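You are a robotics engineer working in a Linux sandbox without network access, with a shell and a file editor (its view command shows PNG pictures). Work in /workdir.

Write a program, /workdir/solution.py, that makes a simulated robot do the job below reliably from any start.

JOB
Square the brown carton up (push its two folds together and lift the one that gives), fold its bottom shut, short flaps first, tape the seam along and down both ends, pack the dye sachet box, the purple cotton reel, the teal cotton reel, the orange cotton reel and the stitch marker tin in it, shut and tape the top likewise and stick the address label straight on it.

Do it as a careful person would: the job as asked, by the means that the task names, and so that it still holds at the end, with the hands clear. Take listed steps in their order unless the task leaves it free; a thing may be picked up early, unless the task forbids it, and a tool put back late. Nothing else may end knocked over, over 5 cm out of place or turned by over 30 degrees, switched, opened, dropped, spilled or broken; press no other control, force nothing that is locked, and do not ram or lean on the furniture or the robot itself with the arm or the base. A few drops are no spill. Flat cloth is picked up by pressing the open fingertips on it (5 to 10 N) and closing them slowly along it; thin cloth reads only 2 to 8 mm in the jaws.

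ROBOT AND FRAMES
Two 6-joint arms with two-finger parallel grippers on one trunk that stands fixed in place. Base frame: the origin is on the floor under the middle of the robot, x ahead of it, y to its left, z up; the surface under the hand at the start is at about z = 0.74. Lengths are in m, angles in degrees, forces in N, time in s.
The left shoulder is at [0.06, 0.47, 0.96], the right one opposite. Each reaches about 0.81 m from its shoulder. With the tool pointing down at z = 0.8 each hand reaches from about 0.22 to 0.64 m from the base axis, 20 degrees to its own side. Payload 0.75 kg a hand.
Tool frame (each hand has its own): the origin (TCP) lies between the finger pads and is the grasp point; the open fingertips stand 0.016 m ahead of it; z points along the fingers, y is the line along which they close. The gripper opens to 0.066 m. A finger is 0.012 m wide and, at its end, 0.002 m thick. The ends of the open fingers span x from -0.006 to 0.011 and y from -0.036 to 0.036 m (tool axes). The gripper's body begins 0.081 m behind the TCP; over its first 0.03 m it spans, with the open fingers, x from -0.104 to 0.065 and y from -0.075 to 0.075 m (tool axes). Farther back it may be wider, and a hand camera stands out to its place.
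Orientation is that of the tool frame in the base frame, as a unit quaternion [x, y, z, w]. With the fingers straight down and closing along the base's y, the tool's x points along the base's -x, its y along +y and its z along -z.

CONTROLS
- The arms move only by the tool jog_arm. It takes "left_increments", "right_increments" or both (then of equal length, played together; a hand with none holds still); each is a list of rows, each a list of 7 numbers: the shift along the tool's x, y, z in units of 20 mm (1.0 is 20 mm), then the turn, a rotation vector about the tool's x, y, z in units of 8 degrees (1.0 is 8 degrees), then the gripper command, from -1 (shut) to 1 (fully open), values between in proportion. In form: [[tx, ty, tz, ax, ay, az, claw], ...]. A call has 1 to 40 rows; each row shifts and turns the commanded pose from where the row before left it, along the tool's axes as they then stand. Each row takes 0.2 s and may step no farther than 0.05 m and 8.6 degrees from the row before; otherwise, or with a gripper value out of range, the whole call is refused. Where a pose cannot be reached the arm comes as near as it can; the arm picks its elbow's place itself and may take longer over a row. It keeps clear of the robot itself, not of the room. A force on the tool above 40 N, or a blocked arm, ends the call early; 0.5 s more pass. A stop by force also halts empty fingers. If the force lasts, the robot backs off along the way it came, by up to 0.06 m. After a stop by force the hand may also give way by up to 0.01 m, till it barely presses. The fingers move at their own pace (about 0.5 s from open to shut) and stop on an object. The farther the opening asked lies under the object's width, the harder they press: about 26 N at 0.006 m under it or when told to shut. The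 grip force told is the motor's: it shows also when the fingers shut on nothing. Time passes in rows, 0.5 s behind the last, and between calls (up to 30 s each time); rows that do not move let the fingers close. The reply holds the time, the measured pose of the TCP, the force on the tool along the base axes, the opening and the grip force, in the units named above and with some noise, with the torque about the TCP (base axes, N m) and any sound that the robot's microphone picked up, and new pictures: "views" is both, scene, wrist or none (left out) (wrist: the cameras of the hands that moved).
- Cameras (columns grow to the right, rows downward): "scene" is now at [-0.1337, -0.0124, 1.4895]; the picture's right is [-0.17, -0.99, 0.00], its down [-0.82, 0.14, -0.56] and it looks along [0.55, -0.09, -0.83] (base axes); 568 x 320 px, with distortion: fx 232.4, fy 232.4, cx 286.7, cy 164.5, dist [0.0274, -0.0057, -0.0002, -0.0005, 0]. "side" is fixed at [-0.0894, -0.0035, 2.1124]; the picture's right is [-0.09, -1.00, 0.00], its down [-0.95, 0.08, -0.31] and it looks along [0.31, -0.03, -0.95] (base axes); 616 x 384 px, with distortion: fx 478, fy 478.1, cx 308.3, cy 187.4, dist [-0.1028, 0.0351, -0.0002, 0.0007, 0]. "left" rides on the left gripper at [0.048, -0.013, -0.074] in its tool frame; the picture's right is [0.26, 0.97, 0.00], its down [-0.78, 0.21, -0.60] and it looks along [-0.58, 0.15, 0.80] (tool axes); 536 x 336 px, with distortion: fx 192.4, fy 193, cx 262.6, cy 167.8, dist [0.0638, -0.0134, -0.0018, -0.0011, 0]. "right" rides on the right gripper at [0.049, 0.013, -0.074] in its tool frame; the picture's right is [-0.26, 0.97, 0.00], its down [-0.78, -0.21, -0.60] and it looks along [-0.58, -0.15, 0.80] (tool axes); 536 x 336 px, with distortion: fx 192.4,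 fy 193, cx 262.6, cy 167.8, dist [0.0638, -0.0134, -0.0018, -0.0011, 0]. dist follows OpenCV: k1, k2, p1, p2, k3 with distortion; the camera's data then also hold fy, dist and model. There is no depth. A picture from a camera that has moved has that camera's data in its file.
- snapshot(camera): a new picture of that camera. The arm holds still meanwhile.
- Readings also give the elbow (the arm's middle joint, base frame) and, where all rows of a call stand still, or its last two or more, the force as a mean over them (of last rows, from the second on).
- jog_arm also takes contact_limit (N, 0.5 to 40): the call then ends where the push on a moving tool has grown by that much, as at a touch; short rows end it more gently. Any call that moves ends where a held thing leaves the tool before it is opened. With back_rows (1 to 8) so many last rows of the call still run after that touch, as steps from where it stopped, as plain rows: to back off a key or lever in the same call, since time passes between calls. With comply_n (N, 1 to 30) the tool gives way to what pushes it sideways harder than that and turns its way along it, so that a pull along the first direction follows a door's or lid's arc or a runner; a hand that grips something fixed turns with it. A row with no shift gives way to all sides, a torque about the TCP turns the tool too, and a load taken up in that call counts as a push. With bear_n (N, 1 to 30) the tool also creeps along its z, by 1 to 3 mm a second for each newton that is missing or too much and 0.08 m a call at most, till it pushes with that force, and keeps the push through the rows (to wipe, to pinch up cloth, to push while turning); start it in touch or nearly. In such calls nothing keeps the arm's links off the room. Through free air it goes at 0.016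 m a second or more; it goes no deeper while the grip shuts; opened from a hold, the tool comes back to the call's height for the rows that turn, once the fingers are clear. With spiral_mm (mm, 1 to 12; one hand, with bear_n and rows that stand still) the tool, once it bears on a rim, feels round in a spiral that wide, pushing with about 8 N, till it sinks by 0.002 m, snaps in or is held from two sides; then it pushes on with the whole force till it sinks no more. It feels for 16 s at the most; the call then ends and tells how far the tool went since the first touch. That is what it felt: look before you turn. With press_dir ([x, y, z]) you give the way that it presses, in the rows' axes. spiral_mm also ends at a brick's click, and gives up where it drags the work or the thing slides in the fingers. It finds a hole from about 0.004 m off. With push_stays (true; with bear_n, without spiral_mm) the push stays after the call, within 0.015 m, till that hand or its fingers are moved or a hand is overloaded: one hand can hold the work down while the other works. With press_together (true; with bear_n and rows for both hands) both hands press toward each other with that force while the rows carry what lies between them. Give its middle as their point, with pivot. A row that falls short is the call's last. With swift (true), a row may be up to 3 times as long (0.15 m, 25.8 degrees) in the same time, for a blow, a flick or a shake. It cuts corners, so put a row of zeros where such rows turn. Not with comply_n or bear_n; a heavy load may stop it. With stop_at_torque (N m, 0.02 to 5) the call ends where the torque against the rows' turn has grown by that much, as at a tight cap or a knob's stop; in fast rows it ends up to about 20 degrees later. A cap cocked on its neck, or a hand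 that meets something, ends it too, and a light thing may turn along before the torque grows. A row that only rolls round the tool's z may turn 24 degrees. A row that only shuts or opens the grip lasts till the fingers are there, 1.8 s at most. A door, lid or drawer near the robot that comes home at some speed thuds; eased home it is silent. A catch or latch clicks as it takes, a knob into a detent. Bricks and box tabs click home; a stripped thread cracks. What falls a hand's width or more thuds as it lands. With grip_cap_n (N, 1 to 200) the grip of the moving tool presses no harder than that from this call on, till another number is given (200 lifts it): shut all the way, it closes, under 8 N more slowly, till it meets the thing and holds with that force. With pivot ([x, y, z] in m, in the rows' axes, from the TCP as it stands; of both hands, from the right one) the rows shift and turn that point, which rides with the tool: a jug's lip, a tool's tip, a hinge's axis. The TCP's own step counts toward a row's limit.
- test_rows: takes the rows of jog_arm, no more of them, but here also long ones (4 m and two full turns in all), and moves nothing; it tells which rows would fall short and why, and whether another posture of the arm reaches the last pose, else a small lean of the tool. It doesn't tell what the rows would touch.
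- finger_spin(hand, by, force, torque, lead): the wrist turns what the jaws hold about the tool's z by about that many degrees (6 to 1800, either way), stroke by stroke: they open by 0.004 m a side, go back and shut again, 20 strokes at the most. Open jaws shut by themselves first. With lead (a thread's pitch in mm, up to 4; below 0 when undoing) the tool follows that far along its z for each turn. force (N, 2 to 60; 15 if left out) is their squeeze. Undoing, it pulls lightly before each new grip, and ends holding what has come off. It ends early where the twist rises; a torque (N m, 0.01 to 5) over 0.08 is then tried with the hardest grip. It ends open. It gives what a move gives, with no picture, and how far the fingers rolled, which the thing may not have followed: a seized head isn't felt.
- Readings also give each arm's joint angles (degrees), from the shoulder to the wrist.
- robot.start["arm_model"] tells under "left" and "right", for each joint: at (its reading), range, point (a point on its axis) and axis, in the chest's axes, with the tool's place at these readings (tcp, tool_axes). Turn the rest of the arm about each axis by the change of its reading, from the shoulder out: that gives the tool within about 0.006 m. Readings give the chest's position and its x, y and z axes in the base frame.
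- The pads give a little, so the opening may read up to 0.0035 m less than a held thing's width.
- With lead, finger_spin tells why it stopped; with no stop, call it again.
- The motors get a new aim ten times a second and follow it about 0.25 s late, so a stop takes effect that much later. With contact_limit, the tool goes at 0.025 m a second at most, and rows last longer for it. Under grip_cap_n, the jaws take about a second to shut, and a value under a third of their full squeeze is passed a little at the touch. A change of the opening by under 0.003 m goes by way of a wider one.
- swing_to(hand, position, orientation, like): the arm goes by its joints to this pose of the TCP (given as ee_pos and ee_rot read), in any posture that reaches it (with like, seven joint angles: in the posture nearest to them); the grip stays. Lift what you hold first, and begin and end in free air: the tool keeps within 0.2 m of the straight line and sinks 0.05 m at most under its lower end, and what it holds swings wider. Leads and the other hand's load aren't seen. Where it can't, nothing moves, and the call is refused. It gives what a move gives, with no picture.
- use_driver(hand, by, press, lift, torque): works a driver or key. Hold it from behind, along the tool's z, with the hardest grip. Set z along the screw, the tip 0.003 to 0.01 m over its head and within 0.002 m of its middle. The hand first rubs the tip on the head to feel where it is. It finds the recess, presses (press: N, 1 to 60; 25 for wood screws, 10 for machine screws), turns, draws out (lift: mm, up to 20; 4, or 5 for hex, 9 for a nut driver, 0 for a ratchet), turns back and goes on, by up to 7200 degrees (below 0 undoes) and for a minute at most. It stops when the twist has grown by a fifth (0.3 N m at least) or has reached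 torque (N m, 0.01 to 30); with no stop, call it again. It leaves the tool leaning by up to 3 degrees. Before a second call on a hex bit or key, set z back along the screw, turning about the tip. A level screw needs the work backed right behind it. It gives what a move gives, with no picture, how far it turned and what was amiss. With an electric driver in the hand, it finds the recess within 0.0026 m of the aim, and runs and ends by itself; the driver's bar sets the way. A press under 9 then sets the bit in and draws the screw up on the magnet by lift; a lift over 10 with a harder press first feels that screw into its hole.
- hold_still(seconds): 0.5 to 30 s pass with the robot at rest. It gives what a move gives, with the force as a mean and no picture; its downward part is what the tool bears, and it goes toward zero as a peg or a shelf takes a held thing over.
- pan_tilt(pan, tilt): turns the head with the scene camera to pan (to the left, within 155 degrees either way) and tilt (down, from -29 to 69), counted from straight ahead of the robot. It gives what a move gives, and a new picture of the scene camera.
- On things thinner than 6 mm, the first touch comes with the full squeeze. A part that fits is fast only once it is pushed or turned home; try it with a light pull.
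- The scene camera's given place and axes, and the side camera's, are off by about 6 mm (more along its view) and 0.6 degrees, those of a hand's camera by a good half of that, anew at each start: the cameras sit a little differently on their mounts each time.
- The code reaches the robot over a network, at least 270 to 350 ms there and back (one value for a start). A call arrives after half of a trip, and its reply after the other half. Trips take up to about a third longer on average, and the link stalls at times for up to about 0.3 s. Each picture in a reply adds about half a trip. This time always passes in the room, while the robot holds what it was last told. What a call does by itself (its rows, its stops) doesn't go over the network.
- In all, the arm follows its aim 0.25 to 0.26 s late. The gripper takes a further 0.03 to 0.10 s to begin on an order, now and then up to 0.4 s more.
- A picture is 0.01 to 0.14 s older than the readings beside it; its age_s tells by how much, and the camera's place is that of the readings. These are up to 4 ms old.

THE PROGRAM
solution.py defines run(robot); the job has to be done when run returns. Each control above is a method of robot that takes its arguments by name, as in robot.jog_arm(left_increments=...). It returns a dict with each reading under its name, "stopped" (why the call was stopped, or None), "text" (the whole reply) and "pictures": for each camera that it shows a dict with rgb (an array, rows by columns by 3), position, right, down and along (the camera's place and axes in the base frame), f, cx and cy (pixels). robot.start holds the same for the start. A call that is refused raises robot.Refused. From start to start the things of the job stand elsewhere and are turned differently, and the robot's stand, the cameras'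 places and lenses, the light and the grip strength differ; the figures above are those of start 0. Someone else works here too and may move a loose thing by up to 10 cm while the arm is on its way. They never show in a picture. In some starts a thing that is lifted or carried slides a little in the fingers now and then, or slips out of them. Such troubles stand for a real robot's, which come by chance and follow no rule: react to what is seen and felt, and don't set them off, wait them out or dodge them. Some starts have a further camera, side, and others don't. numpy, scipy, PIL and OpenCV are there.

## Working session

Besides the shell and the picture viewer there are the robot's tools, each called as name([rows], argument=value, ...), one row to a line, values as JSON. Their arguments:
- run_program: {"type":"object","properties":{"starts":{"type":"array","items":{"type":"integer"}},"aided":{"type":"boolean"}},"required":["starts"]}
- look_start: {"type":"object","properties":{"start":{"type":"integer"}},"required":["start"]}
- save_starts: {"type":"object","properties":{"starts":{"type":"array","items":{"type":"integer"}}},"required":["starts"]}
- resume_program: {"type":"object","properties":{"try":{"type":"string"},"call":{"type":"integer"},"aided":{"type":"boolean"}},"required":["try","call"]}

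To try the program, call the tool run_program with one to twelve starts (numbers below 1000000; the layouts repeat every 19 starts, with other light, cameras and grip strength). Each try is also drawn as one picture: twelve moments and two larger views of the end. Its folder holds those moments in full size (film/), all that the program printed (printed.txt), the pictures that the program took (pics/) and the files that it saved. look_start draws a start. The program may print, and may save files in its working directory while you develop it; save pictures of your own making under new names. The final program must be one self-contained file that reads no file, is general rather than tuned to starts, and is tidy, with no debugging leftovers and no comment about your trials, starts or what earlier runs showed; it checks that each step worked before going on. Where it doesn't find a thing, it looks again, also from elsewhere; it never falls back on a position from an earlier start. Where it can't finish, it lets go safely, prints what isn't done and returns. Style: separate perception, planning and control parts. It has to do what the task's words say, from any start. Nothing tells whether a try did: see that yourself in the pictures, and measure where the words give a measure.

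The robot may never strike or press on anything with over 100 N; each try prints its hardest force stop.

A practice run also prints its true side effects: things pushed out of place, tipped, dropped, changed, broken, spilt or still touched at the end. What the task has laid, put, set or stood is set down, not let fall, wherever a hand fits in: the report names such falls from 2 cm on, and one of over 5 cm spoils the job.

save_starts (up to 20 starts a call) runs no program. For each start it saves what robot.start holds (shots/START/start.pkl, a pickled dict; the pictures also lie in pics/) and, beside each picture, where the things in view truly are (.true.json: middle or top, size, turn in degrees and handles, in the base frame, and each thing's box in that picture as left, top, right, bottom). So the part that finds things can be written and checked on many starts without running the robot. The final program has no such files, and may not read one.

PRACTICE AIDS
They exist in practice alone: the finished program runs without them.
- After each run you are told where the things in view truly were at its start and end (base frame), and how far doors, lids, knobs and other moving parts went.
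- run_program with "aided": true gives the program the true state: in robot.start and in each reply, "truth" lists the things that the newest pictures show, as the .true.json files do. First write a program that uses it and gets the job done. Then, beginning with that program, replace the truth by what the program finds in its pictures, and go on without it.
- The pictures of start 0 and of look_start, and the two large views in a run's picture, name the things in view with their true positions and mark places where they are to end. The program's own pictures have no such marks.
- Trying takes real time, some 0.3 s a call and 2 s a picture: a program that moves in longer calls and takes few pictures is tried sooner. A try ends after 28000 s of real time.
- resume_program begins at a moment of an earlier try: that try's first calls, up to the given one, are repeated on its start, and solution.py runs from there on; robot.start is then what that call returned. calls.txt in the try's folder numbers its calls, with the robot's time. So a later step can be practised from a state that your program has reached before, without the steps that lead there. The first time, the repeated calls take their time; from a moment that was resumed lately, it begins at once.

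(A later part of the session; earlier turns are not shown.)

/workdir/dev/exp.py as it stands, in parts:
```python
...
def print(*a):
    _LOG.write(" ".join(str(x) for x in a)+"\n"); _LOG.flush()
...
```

```bash
cd /workdir; python3 tools/last.py - 1 100 scene,side| cut -c1-150
```

```text
/workdir/runs/008_start15
2  t=5.1 l at [0.442  0.0894 0.8111] e [ 0.  -0.9 -1.2] r [ 0.6 -0.4 -0.2] F [-5.9, 4.3, 2.8] o 0.0 g 20.0
2  t=5.1 r at [ 0.441  -0.3276  0.8133] e [-1.   1.6  0.2] r [ 0.9  0.1 -0.1] F [-7.9, -0.9, 1.8] o 0.0 g 20.2
3  t=7.5 l at [0.4451 0.0875 0.761 ] e [ 3.1 -2.8  6.7] r [ 0.1 -0.1  0.7] F [-0.2, 0.4, 3.4] o 0.0 g 20.0
3  t=7.5 r at [ 0.4547 -0.3201  0.7773] e [12.7  9.1 22.2] r [ 1.6 -2.3 -1.1] F [-0.5, -0.7, 4.1] o 0.0 g 0.0
  STOP stopped in row 6 (right hand): the force on the tool passed its limit at 40 N (the readings are from after the stop); the commanded pose is now
4  t=9.1 l at [0.4446 0.0875 0.7607] e [-0.5  0.  -0.3] r [ 0.1 -0.7 -0.5] F [7.2, -3.8, 4.2] o 0.0 g 20.3
4  t=9.1 r at [ 0.4541 -0.32    0.7772] e [-0.6  0.1 -0.1] r [-0.1 -0.1  0.4] F [2.9, 1.3, 2.0] o 0.0 g 0.0
zr0 0.7640935672913761
5  t=10.8 l at [0.4439 0.0879 0.7606] e [-1.2  0.4 -0.4] r [ 0.2 -0.9 -0.9] F [6.2, -3.6, 0.0] o 0.0 g 20.4
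5  t=10.8 r at [ 0.4542 -0.32    0.7774] e [-0.5  0.1  0.1] r [-0.2 -0.1  0.3] F [0.9, 1.0, 1.0] o 0.0 g 0.2
6  t=12.4 l at [0.4439 0.0878 0.7615] e [ 1.9 -2.5  7.2] r [-0.5 -1.1 -0.2] F [1.7, -1.0, 14.3] o 0.0 g 20.3
6  t=12.4 r at [ 0.4399 -0.3293  0.7766] e [-2.1 -0.1 -2.6] r [-0.1 -0.1  0.6] F [8.8, 2.5, -4.6] o 0.0 g 0.1
7  t=14.1 l at [0.4508 0.0801 0.761 ] e [8.8 4.8 6.7] r [-0.2 -0.9  0.7] F [-5.5, 8.0, 13.4] o 0.0 g 20.8
7  t=14.1 r at [ 0.4393 -0.3145  0.7781] e [-2.7 -0.3 -1.1] r [-0.2  0.4  0.2] F [-4.2, -0.8, 0.9] o 0.0 g 0.2
8  t=15.7 l at [0.4176 0.0441 0.7629] e [-24.4 -31.2   8.6] r [-1.2 -1.3 -4.2] F [-0.9, 1.4, 5.4] o 0.0 g 20.3
8  t=15.7 r at [ 0.4293 -0.2842  0.7802] e [-12.7  30.    1. ] r [0.7 0.2 3.4] F [-3.2, -0.4, 0.0] o 0.0 g 0.1
    15 CARTON ([0.442, -0.045, 0.742], -90.0, 0) [0.397, -0.045, 0.818] back B=0 | back wall=178 | front B=0 | left B=0 | left T=0 | left wall=2 | rig
9  t=17.6 l at [0.3923 0.0204 0.7651] e [-49.7 -54.9  10.8] r [-1.4 -0.8 -7. ] F [-1.3, 0.9, 2.5] o 0.0 g 20.2
9  t=17.6 r at [ 0.4183 -0.261   0.7812] e [-23.7  53.2   2. ] r [0.9 0.6 6.3] F [-0.9, -0.9, -0.9] o 0.0 g 0.1
    27 CARTON ([0.442, -0.045, 0.742], -90.0, 0) [0.397, -0.045, 0.818] back B=0 | back T=0 | back wall=178 | front B=0 | left B=0 | left wall=2 | rig
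10  t=19.5 l at [0.4373 0.061  0.7619] e [ -4.7 -14.3   7.6] r [-0.6 -1.5 -1.8] F [-2.0, -2.5, 10.5] o 0.0 g 20.2
10  t=19.5 r at [ 0.4426 -0.3123  0.7797] e [0.6 1.9 0.5] r [ 0.1 -0.1 -0. ] F [-1.0, -0.2, 0.6] o 0.0 g 0.1
11  t=21.2 l at [0.4367 0.0792 0.7629] e [ -5.3 -11.1   8.6] r [-1.  -1.6 -2. ] F [4.4, -6.1, 6.6] o 0.0 g 20.6
11  t=21.2 r at [ 0.4383 -0.3295  0.7766] e [-3.7 -0.3 -4.6] r [-0.3  0.5  0.2] F [7.8, 0.8, -7.9] o 0.0 g 0.1
12  t=22.8 l at [0.4461 0.0755 0.7616] e [4.1 0.2 7.3] r [-0.5 -0.1  0.7] F [-9.8, 7.7, 15.3] o 0.0 g 20.5
12  t=22.8 r at [ 0.4393 -0.3143  0.7787] e [-2.7 -0.1 -2.5] r [-0.4  0.6  0.1] F [-3.0, -0.1, -1.5] o 0.0 g 0.0
13  t=24.5 l at [0.42   0.0473 0.7623] e [-22. -28.   8.] r [-0.7 -1.4 -4.1] F [-4.5, 5.9, 7.1] o 0.0 g 20.2
13  t=24.5 r at [ 0.4295 -0.2849  0.7803] e [-12.5  29.3  -0.9] r [0.2 0.4 3.6] F [-1.5, -1.4, -2.9] o 0.0 g 0.1
    15 CARTON ([0.442, -0.045, 0.742], -90.0, 0) [0.397, -0.045, 0.818] back B=0 | back wall=178 | front B=0 | left B=0 | left T=0 | left wall=2 | rig
14  t=26.4 l at [0.3917 0.0202 0.7654] e [-50.3 -55.1  11.1] r [-1.7 -0.8 -7.3] F [-7.0, 6.6, 4.1] o 0.0 g 20.8
14  t=26.4 r at [ 0.4194 -0.2605  0.7832] e [-22.6  53.7   2. ] r [1.1 0.5 6.3] F [-2.1, -0.3, -1.3] o 0.0 g 0.1
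    27 CARTON ([0.442, -0.045, 0.742], -90.0, 0) [0.397, -0.045, 0.818] back B=0 | back T=0 | back wall=178 | front B=0 | left B=0 | left wall=2 | rig
15  t=28.2 l at [0.4346 0.0587 0.7619] e [ -7.4 -16.6   7.6] r [-0.7 -1.2 -1.9] F [1.5, -7.5, 8.5] o 0.0 g 20.3
15  t=28.2 r at [ 0.4439 -0.3118  0.7811] e [ 1.9  2.4 -0.1] r [ 0.  -0.2 -0.1] F [4.4, 0.3, -1.2] o 0.0 g 0.0
16  t=29.9 l at [0.4363 0.0805 0.7617] e [-5.7 -9.8  7.4] r [-0.5 -1.3 -2.1] F [6.0, -8.2, 5.0] o 0.0 g 20.1
16  t=29.9 r at [ 0.4374 -0.3304  0.7778] e [-4.6 -1.2 -5.4] r [-0.4  0.7  0.8] F [4.1, 0.5, -7.6] o 0.0 g 0.0
17  t=31.5 l at [0.4469 0.0756 0.7619] e [4.9 0.3 7.6] r [-0.6 -0.2  0.4] F [-8.8, 7.5, 15.4] o 0.0 g 20.4
17  t=31.5 r at [ 0.4394 -0.315   0.7799] e [-2.6 -0.8 -3.3] r [-0.1  0.7  0.2] F [-2.7, -0.5, -2.4] o 0.0 g 0.0
18  t=33.2 l at [0.4204 0.0458 0.763 ] e [-21.6 -29.5   8.7] r [-1.1 -1.3 -3.9] F [-1.8, 3.2, 6.2] o 0.0 g 20.1
18  t=33.2 r at [ 0.428  -0.2847  0.7813] e [-14.   29.5  -1.9] r [0.2 0.7 3.7] F [-2.4, -0.7, -3.6] o 0.0 g 0.1
    15 CARTON ([0.442, -0.045, 0.742], -90.0, 0) [0.397, -0.045, 0.818] back B=0 | back wall=178 | front B=0 | left B=0 | left T=0 | left wall=2 | rig
19  t=35.2 l at [0.3932 0.0218 0.7644] e [-48.8 -53.5  10.1] r [-1.4 -0.8 -7. ] F [-6.5, 4.6, 4.0] o 0.0 g 20.3
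19  t=35.2 r at [ 0.4181 -0.2608  0.7831] e [-23.9  53.4  -0.1] r [0.9 0.6 6.4] F [0.0, 0.0, -5.1] o 0.0 g 0.1
    27 CARTON ([0.442, -0.045, 0.742], -90.0, 0) [0.397, -0.045, 0.818] back B=0 | back T=0 | back wall=178 | front B=0 | left B=0 | left wall=2 | rig
20  t=37.0 l at [0.4353 0.0599 0.7619] e [ -6.7 -15.4   7.6] r [-1.  -1.1 -1.8] F [3.4, -6.9, 9.5] o 0.0 g 20.2
20  t=37.0 r at [ 0.4405 -0.3123  0.7814] e [-1.5  1.9 -1.8] r [-0.1  0.5  0. ] F [1.2, -0.6, -3.0] o 0.0 g 0.2
21  t=38.7 l at [0.4369 0.0802 0.7622] e [ -5.1 -10.1   7.9] r [-0.7 -1.3 -1.9] F [1.9, -6.1, 5.6] o 0.0 g 21.3
21  t=38.7 r at [ 0.4386 -0.3291  0.7815] e [-3.4  0.1 -3.7] r [-0.2  0.4  0.5] F [8.2, 1.8, -7.7] o 0.0 g 0.0
22  t=40.4 l at [0.4469 0.0762 0.7616] e [4.9 0.9 7.3] r [-0.5 -0.1  0.7] F [-8.6, 7.9, 14.9] o 0.0 g 20.6
22  t=40.4 r at [ 0.4397 -0.3148  0.783 ] e [-2.3 -0.6 -2.2] r [-0.2  0.5  0.2] F [-3.2, -1.3, -0.9] o 0.0 g 0.1
23  t=42.0 l at [0.4206 0.0461 0.7631] e [-21.4 -29.2   8.8] r [-1.  -1.2 -3.8] F [-3.1, 3.8, 6.1] o 0.0 g 20.4
23  t=42.0 r at [ 0.4296 -0.2846  0.785 ] e [-12.4  29.6  -0.2] r [0.5 0.4 3.6] F [2.5, 0.1, -3.6] o 0.0 g 0.0
    15 CARTON ([0.442, -0.045, 0.742], -90.0, 0) [0.397, -0.045, 0.818] back B=0 | back wall=178 | front B=0 | left B=0 | left T=0 | left wall=2 | rig
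24  t=44.1 l at [0.3918 0.0201 0.7652] e [-50.2 -55.2  10.9] r [-1.4 -0.9 -7.1] F [-5.9, 4.2, 3.1] o 0.0 g 20.1
24  t=44.1 r at [ 0.419  -0.2608  0.7866] e [-23.   53.4   1.4] r [1.3 0.5 6.4] F [2.8, 0.7, -2.7] o 0.0 g 0.0
    27 CARTON ([0.442, -0.045, 0.742], -90.0, 0) [0.397, -0.045, 0.818] back B=0 | back T=0 | back wall=178 | front B=0 | left B=0 | left wall=2 | rig
25  t=45.9 l at [0.4362 0.059  0.7616] e [ -5.8 -16.3   7.3] r [-0.5 -1.  -2. ] F [-7.3, 1.1, 12.2] o 0.0 g 20.2
25  t=45.9 r at [ 0.4408 -0.3133  0.7842] e [-1.2  0.9 -1. ] r [-0.2  0.5  0. ] F [-3.7, -0.1, -1.6] o 0.0 g 0.0
```

View /workdir/view/a.png

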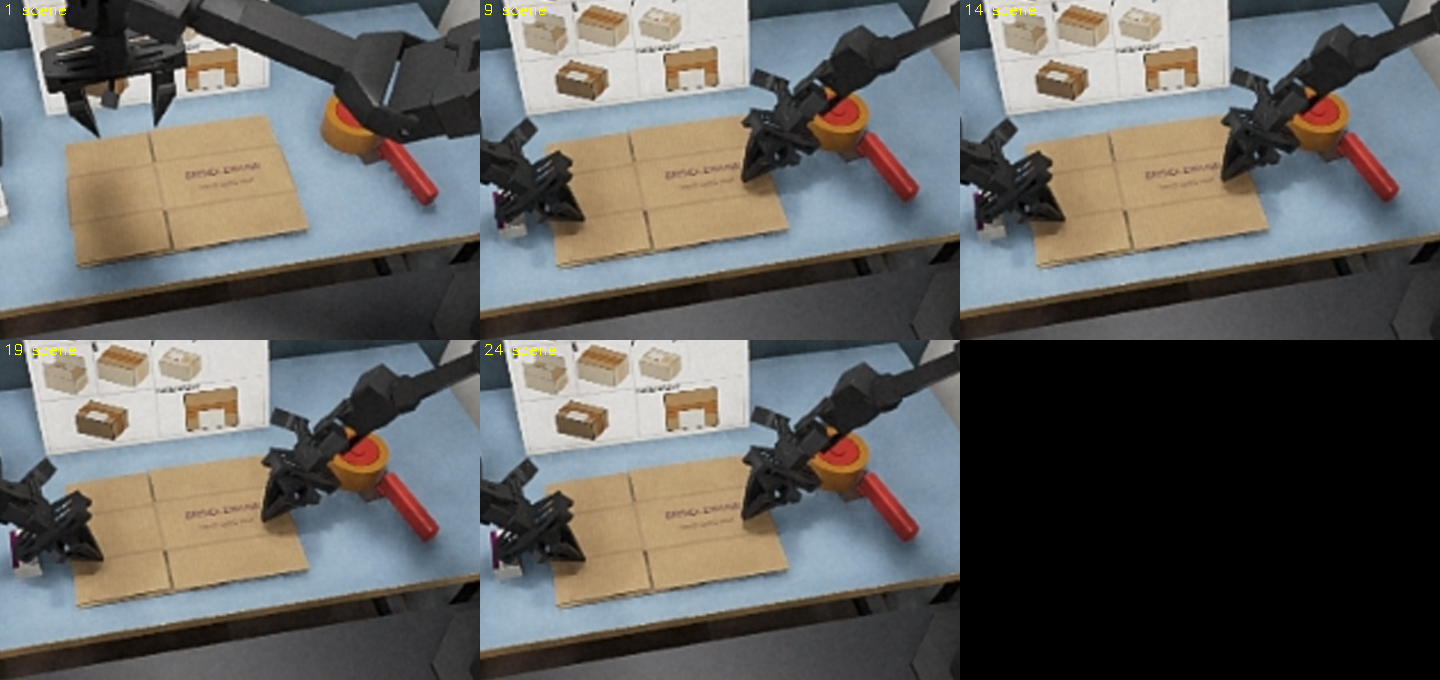

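```bash
cd /workdir && ls && cat dev/geo.py && cat dev/exp.py && cat dev/e2.py && cat tools/mk.sh tools/last.py
```

```text
__pycache__
dev
pics
runs
shots
solution.py
start0
tools
view
import numpy as np, json, pickle, time
import cv2
from scipy.spatial.transform import Rotation as Rot, Slerp
np.set_printoptions(precision=4,suppress=True,linewidth=200)
X,Y,Z=np.eye(3)
def unit(v):
    v=np.asarray(v,float); return v/np.linalg.norm(v)
def rot(axis,deg):
    return Rot.from_rotvec(unit(axis)*np.radians(deg)).as_matrix()
def rotvec(R):
    return np.degrees(Rot.from_matrix(R).as_rotvec())
def frame(z,x=None,y=None):
    z=unit(z)
    if x is None: x=np.cross(y,z)
    x=np.asarray(x,float); x=unit(x-z*(x@z)); return np.c_[x,np.cross(z,x),z]
DOWN=frame(-Z,-X)
SHOULDER={'left':np.array([0.06,0.47,0.96]),'right':np.array([0.06,-0.47,0.96])}
SIGN={'left':-1.0,'right':1.0}
UPPER,FORE,HAND=np.hypot(0.3,0.06),0.3,0.2
KINK=np.degrees(np.arctan2(0.06,0.3))
QLO=np.array([-175,-104,2,-175,-105,-175.]);QHI=np.array([175,70,178,175,126,175.])
TOOL0=np.c_[-Z,Y,X]
def chain(h,q):
    s=SIGN[h]
    R1=rot(Z,s*q[0]); p0=SHOULDER[h]
    el=p0+R1@rot(Y,q[1]+KINK)@Z*UPPER
    R3=R1@rot(Y,q[1]+q[2]-90); w=el+R3@X*FORE
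    R4=R3@rot(X,s*q[3]); R5=R4@rot(Y,q[4]); R6=R5@rot(X,s*q[5])
    axes=np.array([s*Z,R1@Y,R1@Y,s*R3@X,R4@Y,s*R5@X]); pts=np.array([p0,p0,el,w,w,w])
    return w+R6@X*HAND,R6@TOOL0,axes,pts
def fk(h,q): return chain(h,q)[:2]
def jac(h,q):
    p,R,a,o=chain(h,q); return np.r_[np.cross(a,p-o).T,a.T]
def ik_all(h,p,R):
    s=SIGN[h]; w=p-R[:,2]*HAND-SHOULDER[h]
    d=np.linalg.norm(w); r=np.hypot(w[0],w[1])
    c=(UPPER**2+d*d-FORE**2)/(2*UPPER*d); c2=(UPPER**2+FORE**2-d*d)/(2*UPPER*FORE)
    if abs(c)>1 or abs(c2)>1: return []
    q1=s*np.degrees(np.arctan2(w[1],w[0]))
    q2=np.degrees(np.arctan2(r,w[2])-np.arccos(c))-KINK
    q3=180-np.degrees(np.arccos(c2))+KINK
    M=(rot(Z,s*q1)@rot(Y,q2+q3-90)).T@R@TOOL0.T
    b=np.degrees(np.arccos(np.clip(M[0,0],-1,1)))
    a=np.degrees(np.arctan2(M[1,0],-M[2,0])); g=np.degrees(np.arctan2(M[0,1],M[0,2]))
    wrap=lambda t:(t+180)%360-180
    return [np.array([q1,q2,q3,s*a,b,s*g]),np.array([q1,q2,q3,wrap(s*a+180),-b,wrap(s*g+180)])]
def ik(h,p,R,near=None):
    sols=[q for q in ik_all(h,p,R) if np.all(q>=QLO) and np.all(q<=QHI)]
    if not sols: return None
    if near is None: return min(sols,key=lambda q:abs(q[3]))
    return min(sols,key=lambda q:np.abs(q-near).sum())
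def q6(a): return np.array(a,float)[[0,1,3,4,5,6]]
class Cam:
    def __init__(s,pic):
        s.pos=np.array(pic['position'],float)
        u,_,vt=np.linalg.svd(np.c_[pic['right'],pic['down'],pic['along']]); s.R=u@vt
        s.K=np.array([[pic['f'],0,pic['cx']],[0,pic.get('fy',pic['f']),pic['cy']],[0,0,1.]])
        s.dist=np.array(pic.get('dist',np.zeros(5)),float); s.rgb=pic.get('rgb')
    def project(s,P):
        P=np.asarray(P,float); c=(P-s.pos)@s.R; z=np.maximum(c[...,2],1e-3)
        x,y=c[...,0]/z,c[...,1]/z; r2=np.minimum(x*x+y*y,3.5); k1,k2,p1,p2,k3=s.dist
        f=1+r2*(k1+r2*(k2+r2*k3))
        xd=x*f+2*p1*x*y+p2*(r2+2*x*x); yd=y*f+p1*(r2+2*y*y)+2*p2*x*y
        return np.stack([s.K[0,0]*xd+s.K[0,2],s.K[1,1]*yd+s.K[1,2]],-1)
    def rays(s,uv):
        uv=np.asarray(uv,float).reshape(-1,1,2)
        n=cv2.undistortPointsIter(uv,s.K,s.dist,None,None,(3,30,1e-8)).reshape(-1,2)
        return np.c_[n,np.ones(len(n))]@s.R.T
    def on_plane(s,uv,z):
        d=s.rays(uv); return s.pos+d*((z-s.pos[2])/d[:,2])[:,None]
SOFT=np.array([.74,.2,.2,.7,.3,4.])
LAG=np.array([.15,.5,.5,.25,.25,.25])
class Bot:
    def __init__(s,robot):
        s.r=robot; s.last=robot.start; s.log=[]
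        s.grip={h:2*s.last[h+'_opening']/0.066-1 if s.last[h+'_grasp_force']<3 else -1.0 for h in('left','right')}
        s.grip={h:float(np.clip(g,-1,1)) for h,g in s.grip.items()}
        s.cmd={h:s.pose(h) for h in('left','right')}
        s.sent=dict(s.cmd); s.force={h:np.zeros(3) for h in s.cmd}; s.lead={h:np.zeros(6) for h in s.cmd}; s.qd={h:s.q(h) for h in s.cmd}
        s.rec('start',{})
    def rec(s,name,kw):
        r={k:v for k,v in s.last.items() if k not in('pictures',)}
        s.log.append(dict(name=name,kw=kw,r=r,cmd={h:(c[0].copy(),c[1].copy()) for h,c in s.cmd.items()},pics=s.last.get('pictures')))
    def save(s): pickle.dump(s.log,open('log.pkl','wb'))
    def pose(s,h):
        return np.array(s.last[h+'_ee_pos']),Rot.from_quat(s.last[h+'_ee_rot']).as_matrix()
    def q(s,h): return q6(s.last[h+'_joint angles'])
    def rows(s,h,poses):
        p0,R0=s.sent[h]; out=[]
        for w in poses:
            p,R=np.array(w[0],float),w[1]; s.cmd[h]=(p,R)
            q=ik(h,p,R,s.qd[h])
            if q is not None:
                s.lead[h]=np.clip(s.lead[h]+2*(q-s.qd[h]),-LAG,LAG); s.qd[h]=q
                F=np.zeros(6); f=w[3] if len(w)>3 else s.force[h]; F[:len(f)]=f
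                p,R=fk(h,q+s.lead[h]+SOFT*(jac(h,q).T@F))
            if len(w)>2 and w[2] is not None: s.grip[h]=w[2]
            out.append([float(v) for v in list(R0.T@(p-p0)/0.02)+list(rotvec(R0.T@R)/8)+[s.grip[h]]]); p0,R0=p,R
        s.sent[h]=(p0,R0); return out
    def play(s,paths,tag='',**kw):
        n=max(len(v) for v in paths.values())
        paths={h:list(v)+[v[-1]]*(n-len(v)) for h,v in paths.items()}
        for h,v in paths.items():
            bad=[i for i,w in enumerate(v) if ik(h,np.array(w[0],float),w[1]) is None]
            if bad: print('UNREACHABLE',h,bad,v[bad[0]][0])
        for i in range(0,n,40):
            k=dict(kw)
            if i+40<n: k.pop('views',None)
            a={h+'_increments':s.rows(h,v[i:i+40]) for h,v in paths.items()}
            s.last=s.r.jog_arm(**a,**k); s.rec('jog',dict(a,**k))
            if s.last['stopped']: break
        for h in paths: s.report(h,tag)
        if s.last['stopped']:
            print('  STOP',s.last['stopped'])
            for h in paths: s.cmd[h]=s.sent[h]=s.pose(h); s.lead[h]*=0; s.qd[h]=s.q(h)
        for l in s.last['text'].split('\n'):
            if not any(l.startswith(k) for k in('time_s','left_','right_','chest','head','left joints','right joints','stopped','stops so')): print('  TEXT',l[:300])
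        return s.last
    def report(s,h,tag=''):
        p,R=s.cmd[h]; q,Q=s.pose(h)
        print(f"{len(s.log)-1} {tag} t={s.last['time_s']} {h[0]} at {q} e {np.round((q-p)*1000,1)} r {np.round(rotvec(Q@R.T),1)} F {s.last[h+'_wrist_force']}"+(f" o {s.last[h+'_opening']} g {s.last[h+'_grasp_force']}" if s.grip[h]<1 else ''))
    def line(s,a,b,n):
        rv=rotvec(a[1].T@b[1])
        return [(a[0]+(np.array(b[0])-a[0])*t,a[1]@Rot.from_rotvec(np.radians(rv)*t).as_matrix()) for t in np.arange(1,n+1)/n]
    def count(s,a,b,step,astep=7):
        return int(max(1,np.ceil(np.linalg.norm(np.array(b[0])-a[0])/step),np.ceil(np.linalg.norm(rotvec(a[1].T@b[1]))/astep)))
    def move(s,h,p,R=None,step=0.03,grip=None,astep=7,**kw):
        b=(np.array(p,float),s.cmd[h][1] if R is None else R)
        if grip is not None: s.grip[h]=grip
        return s.play({h:s.line(s.cmd[h],b,s.count(s.cmd[h],b,step,astep))},**kw)
    def via(s,h,pts,step=0.03,astep=7,**kw):
        a=s.cmd[h]; path=[]
        for b in pts:
            b=(np.array(b[0],float),b[1]); path+=s.line(a,b,s.count(a,b,step,astep)); a=b
        return s.play({h:path},**kw)
    def move2(s,l,r,step=0.03,**kw):
        g={'left':(np.array(l[0],float),l[1]),'right':(np.array(r[0],float),r[1])}
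        n=max(s.count(s.cmd[h],g[h],step) for h in g)
        return s.play({h:s.line(s.cmd[h],g[h],n) for h in g},**kw)
    def push(s,n=4,**kw):
        F={h:np.array(kw.pop(h),float) for h in('left','right') if h in kw}
        paths={h:[(*s.cmd[h],None,s.force[h]+(F[h]-s.force[h])*t) for t in np.arange(1,n+1)/n] for h in F}
        s.force.update(F); return s.play(paths,**kw)
    def jaw(s,h,g,n=3,**kw):
        s.grip[h]=g; return s.play({h:[s.cmd[h]]*n},**kw)
    def swing(s,h,p,R,**kw):
        s.last=s.r.swing_to(hand=h,position=[float(v) for v in p],orientation=[float(v) for v in Rot.from_matrix(R).as_quat()],**kw)
        s.cmd[h]=s.sent[h]=(np.array(p,float),R); s.lead[h]*=0; s.qd[h]=s.q(h); s.rec('swing',dict(hand=h)); s.report(h,'swing')
    def snap(s,c):
        r=s.r.snapshot(camera=c); s.last=dict(s.last,**r); s.rec('snap',{}); return r
    def head(s,pan,tilt):
        s.last=s.r.pan_tilt(pan=pan,tilt=tilt); s.rec('head',{})
    def truth(s):
        return {t['name']:t for t in s.last.get('truth',[])}
    def carton(s,tag=''):
        T=s.truth(); o=[]
        for n,t in T.items():
            if n.startswith('brown carton ') and 'now' in t: o.append(n[13:].replace(' flap','').replace('bottom','B').replace('top','T')+'=%.0f'%t['now'])
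        c=T.get('brown carton'); i=T.get('brown carton inside')
        print('   ',tag,'CARTON',c and (c['centre'],c['yaw'],c['tilt']),i and i['top'],' | '.join(sorted(o)))
_LOG=open("log.txt","w")
def print(*a):
    _LOG.write(" ".join(str(x) for x in a)+"\n"); _LOG.flush()
def tcp(tip,R): return np.array(tip,float)-R[:,2]*0.016
def run(robot):
    b=Bot(robot)
    try: go(b)
    finally: b.save()
def go(b):
    b.head(-10,55)
    x=0.442; yl=0.065; yr=-0.305
    RL=rot(X,-40)@DOWN; RR=rot(X,35)@DOWN
    L=lambda y,z:(tcp([x,y,z],RL),RL)
    R=lambda y,z:(tcp([x,y,z],RR),RR)
    b.grip={'left':-1,'right':-1}
    b.move2(L(yl+0.015,0.8),R(yr-0.015,0.8))
    b.move2(L(yl+0.015,0.742),R(yr-0.015,0.742),step=0.01)
    b.push(left=[0,0,-4],right=[0,0,-4])
    zr0=b.pose('right')[0][2]+RR[2,2]*0.016; print('zr0',zr0)
    b.push(left=[0,0,-2],right=[0,0,0])
    for dz in (0.002,0.004,0.006,0.008):
        zr=zr0+dz
        b.move2(L(yl+0.015,.742),R(yr-0.015,zr),step=0.004)
        b.move2(L(yl,.742),R(yr,zr),step=0.004)
        for f in (15,27):
            b.push(left=[0,-f,-2],right=[0,f,0],views='wrist' if f==15 else 'scene'); b.carton(f)
            T=b.truth(); w=T.get('brown carton left wall',T.get('brown carton right wall'))
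            if w and w['now']>4: b.snap('side'); return
            if b.last['stopped']: break
        b.push(left=[0,0,-2],right=[0,0,0])
#!/bin/bash
# mk.sh file : build an experiment
cd /workdir; cat dev/geo.py dev/exp.py "$@" > solution.py; python3 -m py_compile solution.py
# last.py [run] [first] : print log and make a montage of the pictures of a run
import sys,glob,os,pickle,numpy as np,cv2
runs=sorted(glob.glob('/workdir/runs/*'))
a=sys.argv[1:]
run=runs[-1] if not a or a[0]=='-' else glob.glob('/workdir/runs/'+a[0]+'*')[0]
first=int(a[1]) if len(a)>1 else 1
last=int(a[2]) if len(a)>2 else 10000
print(run)
on=False
for l in open(run+'/log.txt'):
    w=l.split(' ')[0]
    if w.isdigit(): on=first<=int(w)<=last
    if (on or first<=1) and 'stops so far' not in l: print(l.rstrip()[:230])
L=pickle.load(open(run+'/log.pkl','rb'))
ims=[]
def crop(p):
    im=p['rgb']
    return im
exec(open('/workdir/dev/geo.py').read())
cams=a[3].split(',') if len(a)>3 else ['scene','side','left','right']
for i,e in enumerate(L):
    if i<first or i>last or not e['pics']: continue
    for c,p in e['pics'].items():
        if c not in cams: continue
        im=p['rgb']
        if c in('scene','side'):
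            C=Cam(p); u=C.project([0.38,-0.2,0.85]); s=C.K[0,0]/np.linalg.norm(C.pos-[0.38,-0.2,0.85])*0.36
            M=np.array([[240/s,0,240-u[0]*240/s],[0,240/s,170-u[1]*240/s]]); im=cv2.warpAffine(im,M,(480,340),flags=cv2.INTER_CUBIC)
        else: im=cv2.resize(im,(480,340),interpolation=cv2.INTER_AREA)
        im=im.copy(); cv2.putText(im,f'{i} {c}',(3,14),0,0.5,(255,255,0),1); ims.append(im)
if ims:
    n=4 if len(ims)>6 else 3
    while len(ims)%n: ims.append(ims[0]*0)
    cv2.imwrite('/workdir/view/a.png',np.vstack([np.hstack(ims[i:i+n]) for i in range(0,len(ims),n)])[...,::-1])
```

View /workdir/start0/pics/000_scene.png

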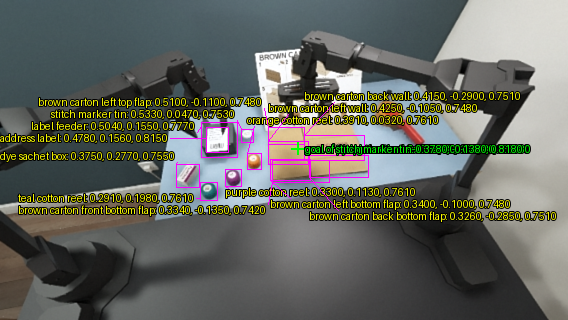

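```bash
cd /workdir && ls shots/0 shots/0/pics runs; python3 - <<'E'
import json,glob
f=sorted(glob.glob('shots/0/pics/*side*.true.json') or glob.glob('shots/0/pics/*.true.json'))
print(f)
d=json.load(open(f[0]))
for t in (d if isinstance(d,list) else d.get('things',d)): print(json.dumps(t)[:420])
E
```

```text
runs:
002_start0
003_start0
004_start0
004_start10
005_start10
006_start10
007_start15
008_start15

shots/0:
pics
start.pkl

shots/0/pics:
000_left.json
000_left.png
000_left.true.json
000_right.json
000_right.png
000_right.true.json
000_scene.json
000_scene.png
000_scene.true.json
000_side.json
000_side.png
000_side.true.json
['shots/0/pics/000_side.true.json']
{"name": "brown carton", "centre": [0.423, -0.14, 0.742], "size": [0.22, 0.101, 0.004], "yaw": -93.0, "tilt": 0, "foot_top_z": [0.74, 0.743]}
{"name": "dye sachet box", "centre": [0.375, 0.277, 0.755], "size": [0.075, 0.04, 0.03], "yaw": 152.0, "tilt": 0, "foot_top_z": [0.74, 0.77], "box": [192, 180, 216, 206]}
{"name": "brown carton inside", "top": [0.378, -0.138, 0.818], "size": [0.208, 0.138], "yaw": -93.0}
{"name": "purple cotton reel", "centre": [0.33, 0.113, 0.761], "size": [0.049, 0.049, 0.042], "yaw": -58.0, "tilt": 0, "foot_top_z": [0.74, 0.782], "box": [249, 190, 267, 210]}
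{"name": "teal cotton reel", "centre": [0.291, 0.198, 0.761], "size": [0.049, 0.049, 0.042], "yaw": 88.0, "tilt": 0, "foot_top_z": [0.74, 0.782], "box": [221, 206, 240, 225]}
{"name": "orange cotton reel", "centre": [0.391, 0.032, 0.761], "size": [0.049, 0.049, 0.042], "yaw": 100.0, "tilt": 0, "foot_top_z": [0.74, 0.782], "box": [276, 169, 294, 188]}
{"name": "stitch marker tin", "centre": [0.533, 0.047, 0.753], "size": [0.049, 0.049, 0.026], "yaw": 99.0, "tilt": 0, "foot_top_z": [0.74, 0.766], "box": [269, 128, 285, 146]}
{"name": "address label", "centre": [0.478, 0.156, 0.815], "size": [0.076, 0.114, 0.0], "yaw": -92.0, "tilt": 0, "foot_top_z": [0.814, 0.816], "box": [227, 130, 253, 161]}
{"name": "brown carton left bottom flap", "centre": [0.34, -0.1, 0.748], "handles": [[0.309, -0.123, 0.749]], "moves": "turns", "axis": [-0.06, -1.0, 0.03], "pivot": [0.378, -0.102, 0.748], "now": 0.0, "shut_open": [90.0, 0.0], "box": [306, 180, 354, 206]}
{"name": "brown carton front bottom flap", "centre": [0.334, -0.135, 0.742], "handles": [[0.306, -0.098, 0.742]], "moves": "turns", "axis": [0.06, 1.0, 0.0], "pivot": [0.372, -0.137, 0.742], "now": 0.0, "shut_open": [90.0, 0.0], "box": [307, 181, 378, 207]}
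{"name": "brown carton left wall", "centre": [0.425, -0.105, 0.748], "moves": "turns", "axis": [-1.0, 0.06, 0.0], "pivot": [0.421, -0.18, 0.749], "now": 2.0, "shut_open": [90.0, 0.0], "box": [303, 151, 354, 182]}
{"name": "label feeder", "centre": [0.504, 0.155, 0.777], "size": [0.12, 0.118, 0.075], "yaw": -92.0, "tilt": 0, "foot_top_z": [0.74, 0.815], "box": [220, 121, 262, 161]}
{"name": "brown carton back bottom flap", "centre": [0.326, -0.285, 0.751], "handles": [[0.294, -0.319, 0.751]], "moves": "turns", "axis": [-0.06, -1.0, 0.0], "pivot": [0.364, -0.287, 0.751], "now": 0.0, "shut_open": [90.0, 0.0], "box": [355, 179, 428, 205]}
{"name": "brown carton back wall", "centre": [0.415, -0.29, 0.751], "moves": "turns", "axis": [-1.0, 0.06, 0.0], "pivot": [0.409, -0.4, 0.749], "now": 178.0, "shut_open": [90.0, 0.0], "box": [353, 149, 427, 181]}
{"name": "brown carton left top flap", "centre": [0.51, -0.11, 0.748], "handles": [[0.539, -0.111, 0.748]], "moves": "turns", "axis": [0.06, 1.0, -0.03], "pivot": [0.472, -0.108, 0.748], "now": 0.0, "shut_open": [90.0, 0.0], "box": [304, 129, 345, 153]}
{"name": "brown carton front top flap", "centre": [0.512, -0.145, 0.742], "handles": [[0.541, -0.147, 0.742]], "moves": "turns", "axis": [-0.06, -1.0, 0.0], "pivot": [0.474, -0.143, 0.742], "now": 0.0, "shut_open": [90.0, 0.0]}
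```

View /workdir/start0/pics/000_side.png

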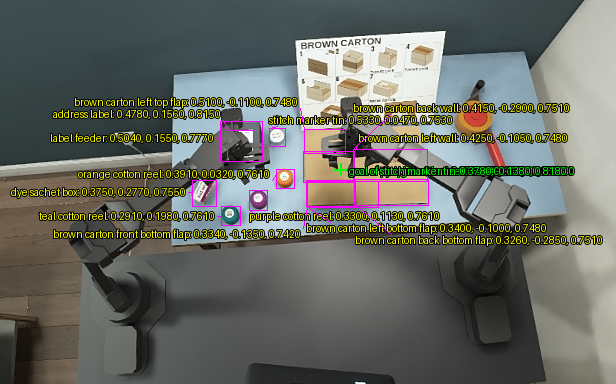

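```bash
cd /workdir && python3 - <<'E'
import json,glob,numpy as np
for s in range(19):
    T={}
    for f in sorted(glob.glob(f'shots/{s}/pics/*.true.json')):
        d=json.load(open(f))
        for t in (d if isinstance(d,list) else d.get('things',d)): T[t['name']]=t
    c=T['brown carton']; p=np.array(c['centre'][:2]); a=np.radians(c['yaw']); u=np.array([np.cos(a),np.sin(a)]); v=np.array([-u[1],u[0]])
    out=f"{s:2d} side={int(bool(glob.glob(f'shots/{s}/pics/*side.png')))} c={p} yaw={c['yaw']:.0f} |"
    for n,k in [('dye sachet box','dye'),('purple cotton reel','pu'),('teal cotton reel','te'),('orange cotton reel','or'),('stitch marker tin','tin'),('label feeder','fd')]:
        if n in T:
            q=np.array(T[n]['centre'][:2])-p; out+=f" {k}({q@v*100:.0f},{(-q@u-0.11)*100:.0f})"
    for n in T:
        if 'gun' in n or 'leaf' in n or 'sheet' in n:
            q=np.array(T[n]['centre'][:2])-p; out+=f" {n[:8]}({q@v*100:.0f},{(q@u-0.26)*100:.0f},y{T[n].get('yaw',0):.0f})"
    print(out)
print(set(T))
E
```

```text
 0 side=1 c=[ 0.423 -0.14 ] yaw=-93 | dye(-7,30) pu(-11,14) te(-15,22) or(-4,6) tin(10,8) fd(7,19)
 1 side=1 c=[ 0.309 -0.041] yaw=-99 | dye(-0,25) pu(-6,7) te(-12,29) or(3,7) tin(-9,17)
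 2 side=1 c=[ 0.374 -0.109] yaw=-90 | dye(-10,24) pu(-8,11) te(2,30) or(1,10) tin(9,6)
 3 side=1 c=[ 0.342 -0.245] yaw=-90 | dye(-0,24) pu(-3,32) te(-11,17) or(2,9) tin(9,4) fd(15,17)Traceback (most recent call last):
  File "<stdin>", line 7, in <module>
KeyError: 'brown carton'
```

```bash
cd /workdir && cat > tools/lay.py <<'E'
import json,glob,numpy as np
for s in range(19):
    T={}
    for f in sorted(glob.glob(f'/workdir/shots/{s}/pics/*.true.json')):
        d=json.load(open(f))
        for t in (d if isinstance(d,list) else d.get('things',d)): T[t['name']]=t
    i=T.get('brown carton inside')
    if 'brown carton' in T: c=T['brown carton']; p=np.array(c['centre'][:2]); yaw=c['yaw']
    elif i:
        yaw=i['yaw']; a=np.radians(yaw); p=np.array(i['top'][:2])+0.045*np.array([-np.sin(a),np.cos(a)])
    else: print(s,list(T)); continue
    a=np.radians(yaw); u=np.array([np.cos(a),np.sin(a)]); v=np.array([-u[1],u[0]])
    out=f"{s:2d} side={int(bool(glob.glob(f'/workdir/shots/{s}/pics/*side.png')))} c={p.round(3)} yaw={yaw:.0f} |"
    for n,k in [('dye sachet box','dye'),('purple cotton reel','pu'),('teal cotton reel','te'),('orange cotton reel','or'),('stitch marker tin','tin'),('label feeder','fd')]:
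        if n in T:
            q=np.array(T[n]['centre'][:2])-p; out+=f" {k}({q@v*100:.0f},{(-q@u-0.11)*100:.0f})"
    for n in T:
        if 'gun' in n or 'leaf' in n or 'sheet' in n or 'disp' in n:
            q=np.array(T[n]['centre'][:2])-p; out+=f" {n[:8]}({q@v*100:.0f},{(q@u-0.26)*100:.0f},y{T[n].get('yaw',0):.0f})"
    print(out)
print(set(T))
E
python3 tools/lay.py
```

```text
 0 side=1 c=[ 0.423 -0.14 ] yaw=-93 | dye(-7,30) pu(-11,14) te(-15,22) or(-4,6) tin(10,8) fd(7,19)
 1 side=1 c=[ 0.309 -0.041] yaw=-99 | dye(-0,25) pu(-6,7) te(-12,29) or(3,7) tin(-9,17)
 2 side=1 c=[ 0.374 -0.109] yaw=-90 | dye(-10,24) pu(-8,11) te(2,30) or(1,10) tin(9,6)
 3 side=1 c=[ 0.342 -0.245] yaw=-90 | dye(-0,24) pu(-3,32) te(-11,17) or(2,9) tin(9,4) fd(15,17)
 4 side=1 c=[ 0.337 -0.214] yaw=-73 | dye(19,31) pu(5,10) te(3,18) or(13,9) tin(27,28) fd(26,11)
 5 side=1 c=[ 0.267 -0.261] yaw=-83 | dye(7,33) pu(-3,9) te(17,6) or(8,11) tin(12,23) fd(25,24)
 6 side=1 c=[ 0.299 -0.168] yaw=-92 | dye(-0,34) pu(11,35) te(-5,9) or(4,8) tin(-1,22) fd(19,17) leaflet(30,-24,y-86)
 7 side=1 c=[ 0.384 -0.147] yaw=-87 | dye(11,12) pu(7,24) te(-3,38) or(-9,8) tin(5,34) fd(19,23)
 8 side=1 c=[ 0.33  -0.031] yaw=-82 | dye(4,22) pu(8,5) te(1,11) or(19,-8) tin(13,11)
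 9 side=1 c=[ 0.342 -0.045] yaw=-90 | dye(-8,30) pu(1,16) te(6,5) or(-5,5) tin(2,32) fd(15,17)
10 side=1 c=[ 0.392 -0.195] yaw=-90 | dye(2,23) pu(1,9) te(-9,21) or(8,30) tin(-6,10)
11 side=1 c=[ 0.362 -0.177] yaw=-84 | dye(21,29) pu(-7,9) te(9,35) or(3,15) tin(4,22) fd(17,14)
12 side=1 c=[ 0.35  -0.147] yaw=-78 | dye(-0,32) pu(11,25) te(-6,10) or(7,4) tin(6,13) fd(20,8)
13 side=1 c=[ 0.336 -0.261] yaw=-90 | dye(-3,27) pu(-0,7) te(-4,38) or(7,25) tin(-8,13) fd(17,13)
14 side=1 c=[ 0.345 -0.122] yaw=-87 | dye(8,22) pu(-6,7) te(-3,19) or(5,12) tin(12,31)
15 side=1 c=[ 0.442 -0.045] yaw=-90 | dye(1,12) pu(-8,24) te(-10,17) or(4,24) tin(-6,33)
16 side=1 c=[ 0.343 -0.254] yaw=-86 | dye(-4,27) pu(3,9) te(11,35) or(5,24) tin(-7,7)
17 side=1 c=[ 0.375 -0.176] yaw=-87 | dye(9,15) pu(0,25) te(9,26) or(21,30) tin(-2,11) fd(25,17)
18 side=1 c=[ 0.314 -0.103] yaw=-99 | dye(-13,24) pu(-11,7) te(2,24) or(3,10) tin(-9,15)
{'orange cotton reel', 'purple cotton reel', 'brown carton back bottom flap', 'brown carton inside', 'address label', 'brown carton left wall', 'brown carton', 'dye sachet box', 'brown carton front top flap', 'stitch marker tin', 'brown carton back top flap', 'brown carton back wall', 'brown carton left top flap', 'brown carton left bottom flap', 'teal cotton reel', 'brown carton front bottom flap'}
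```

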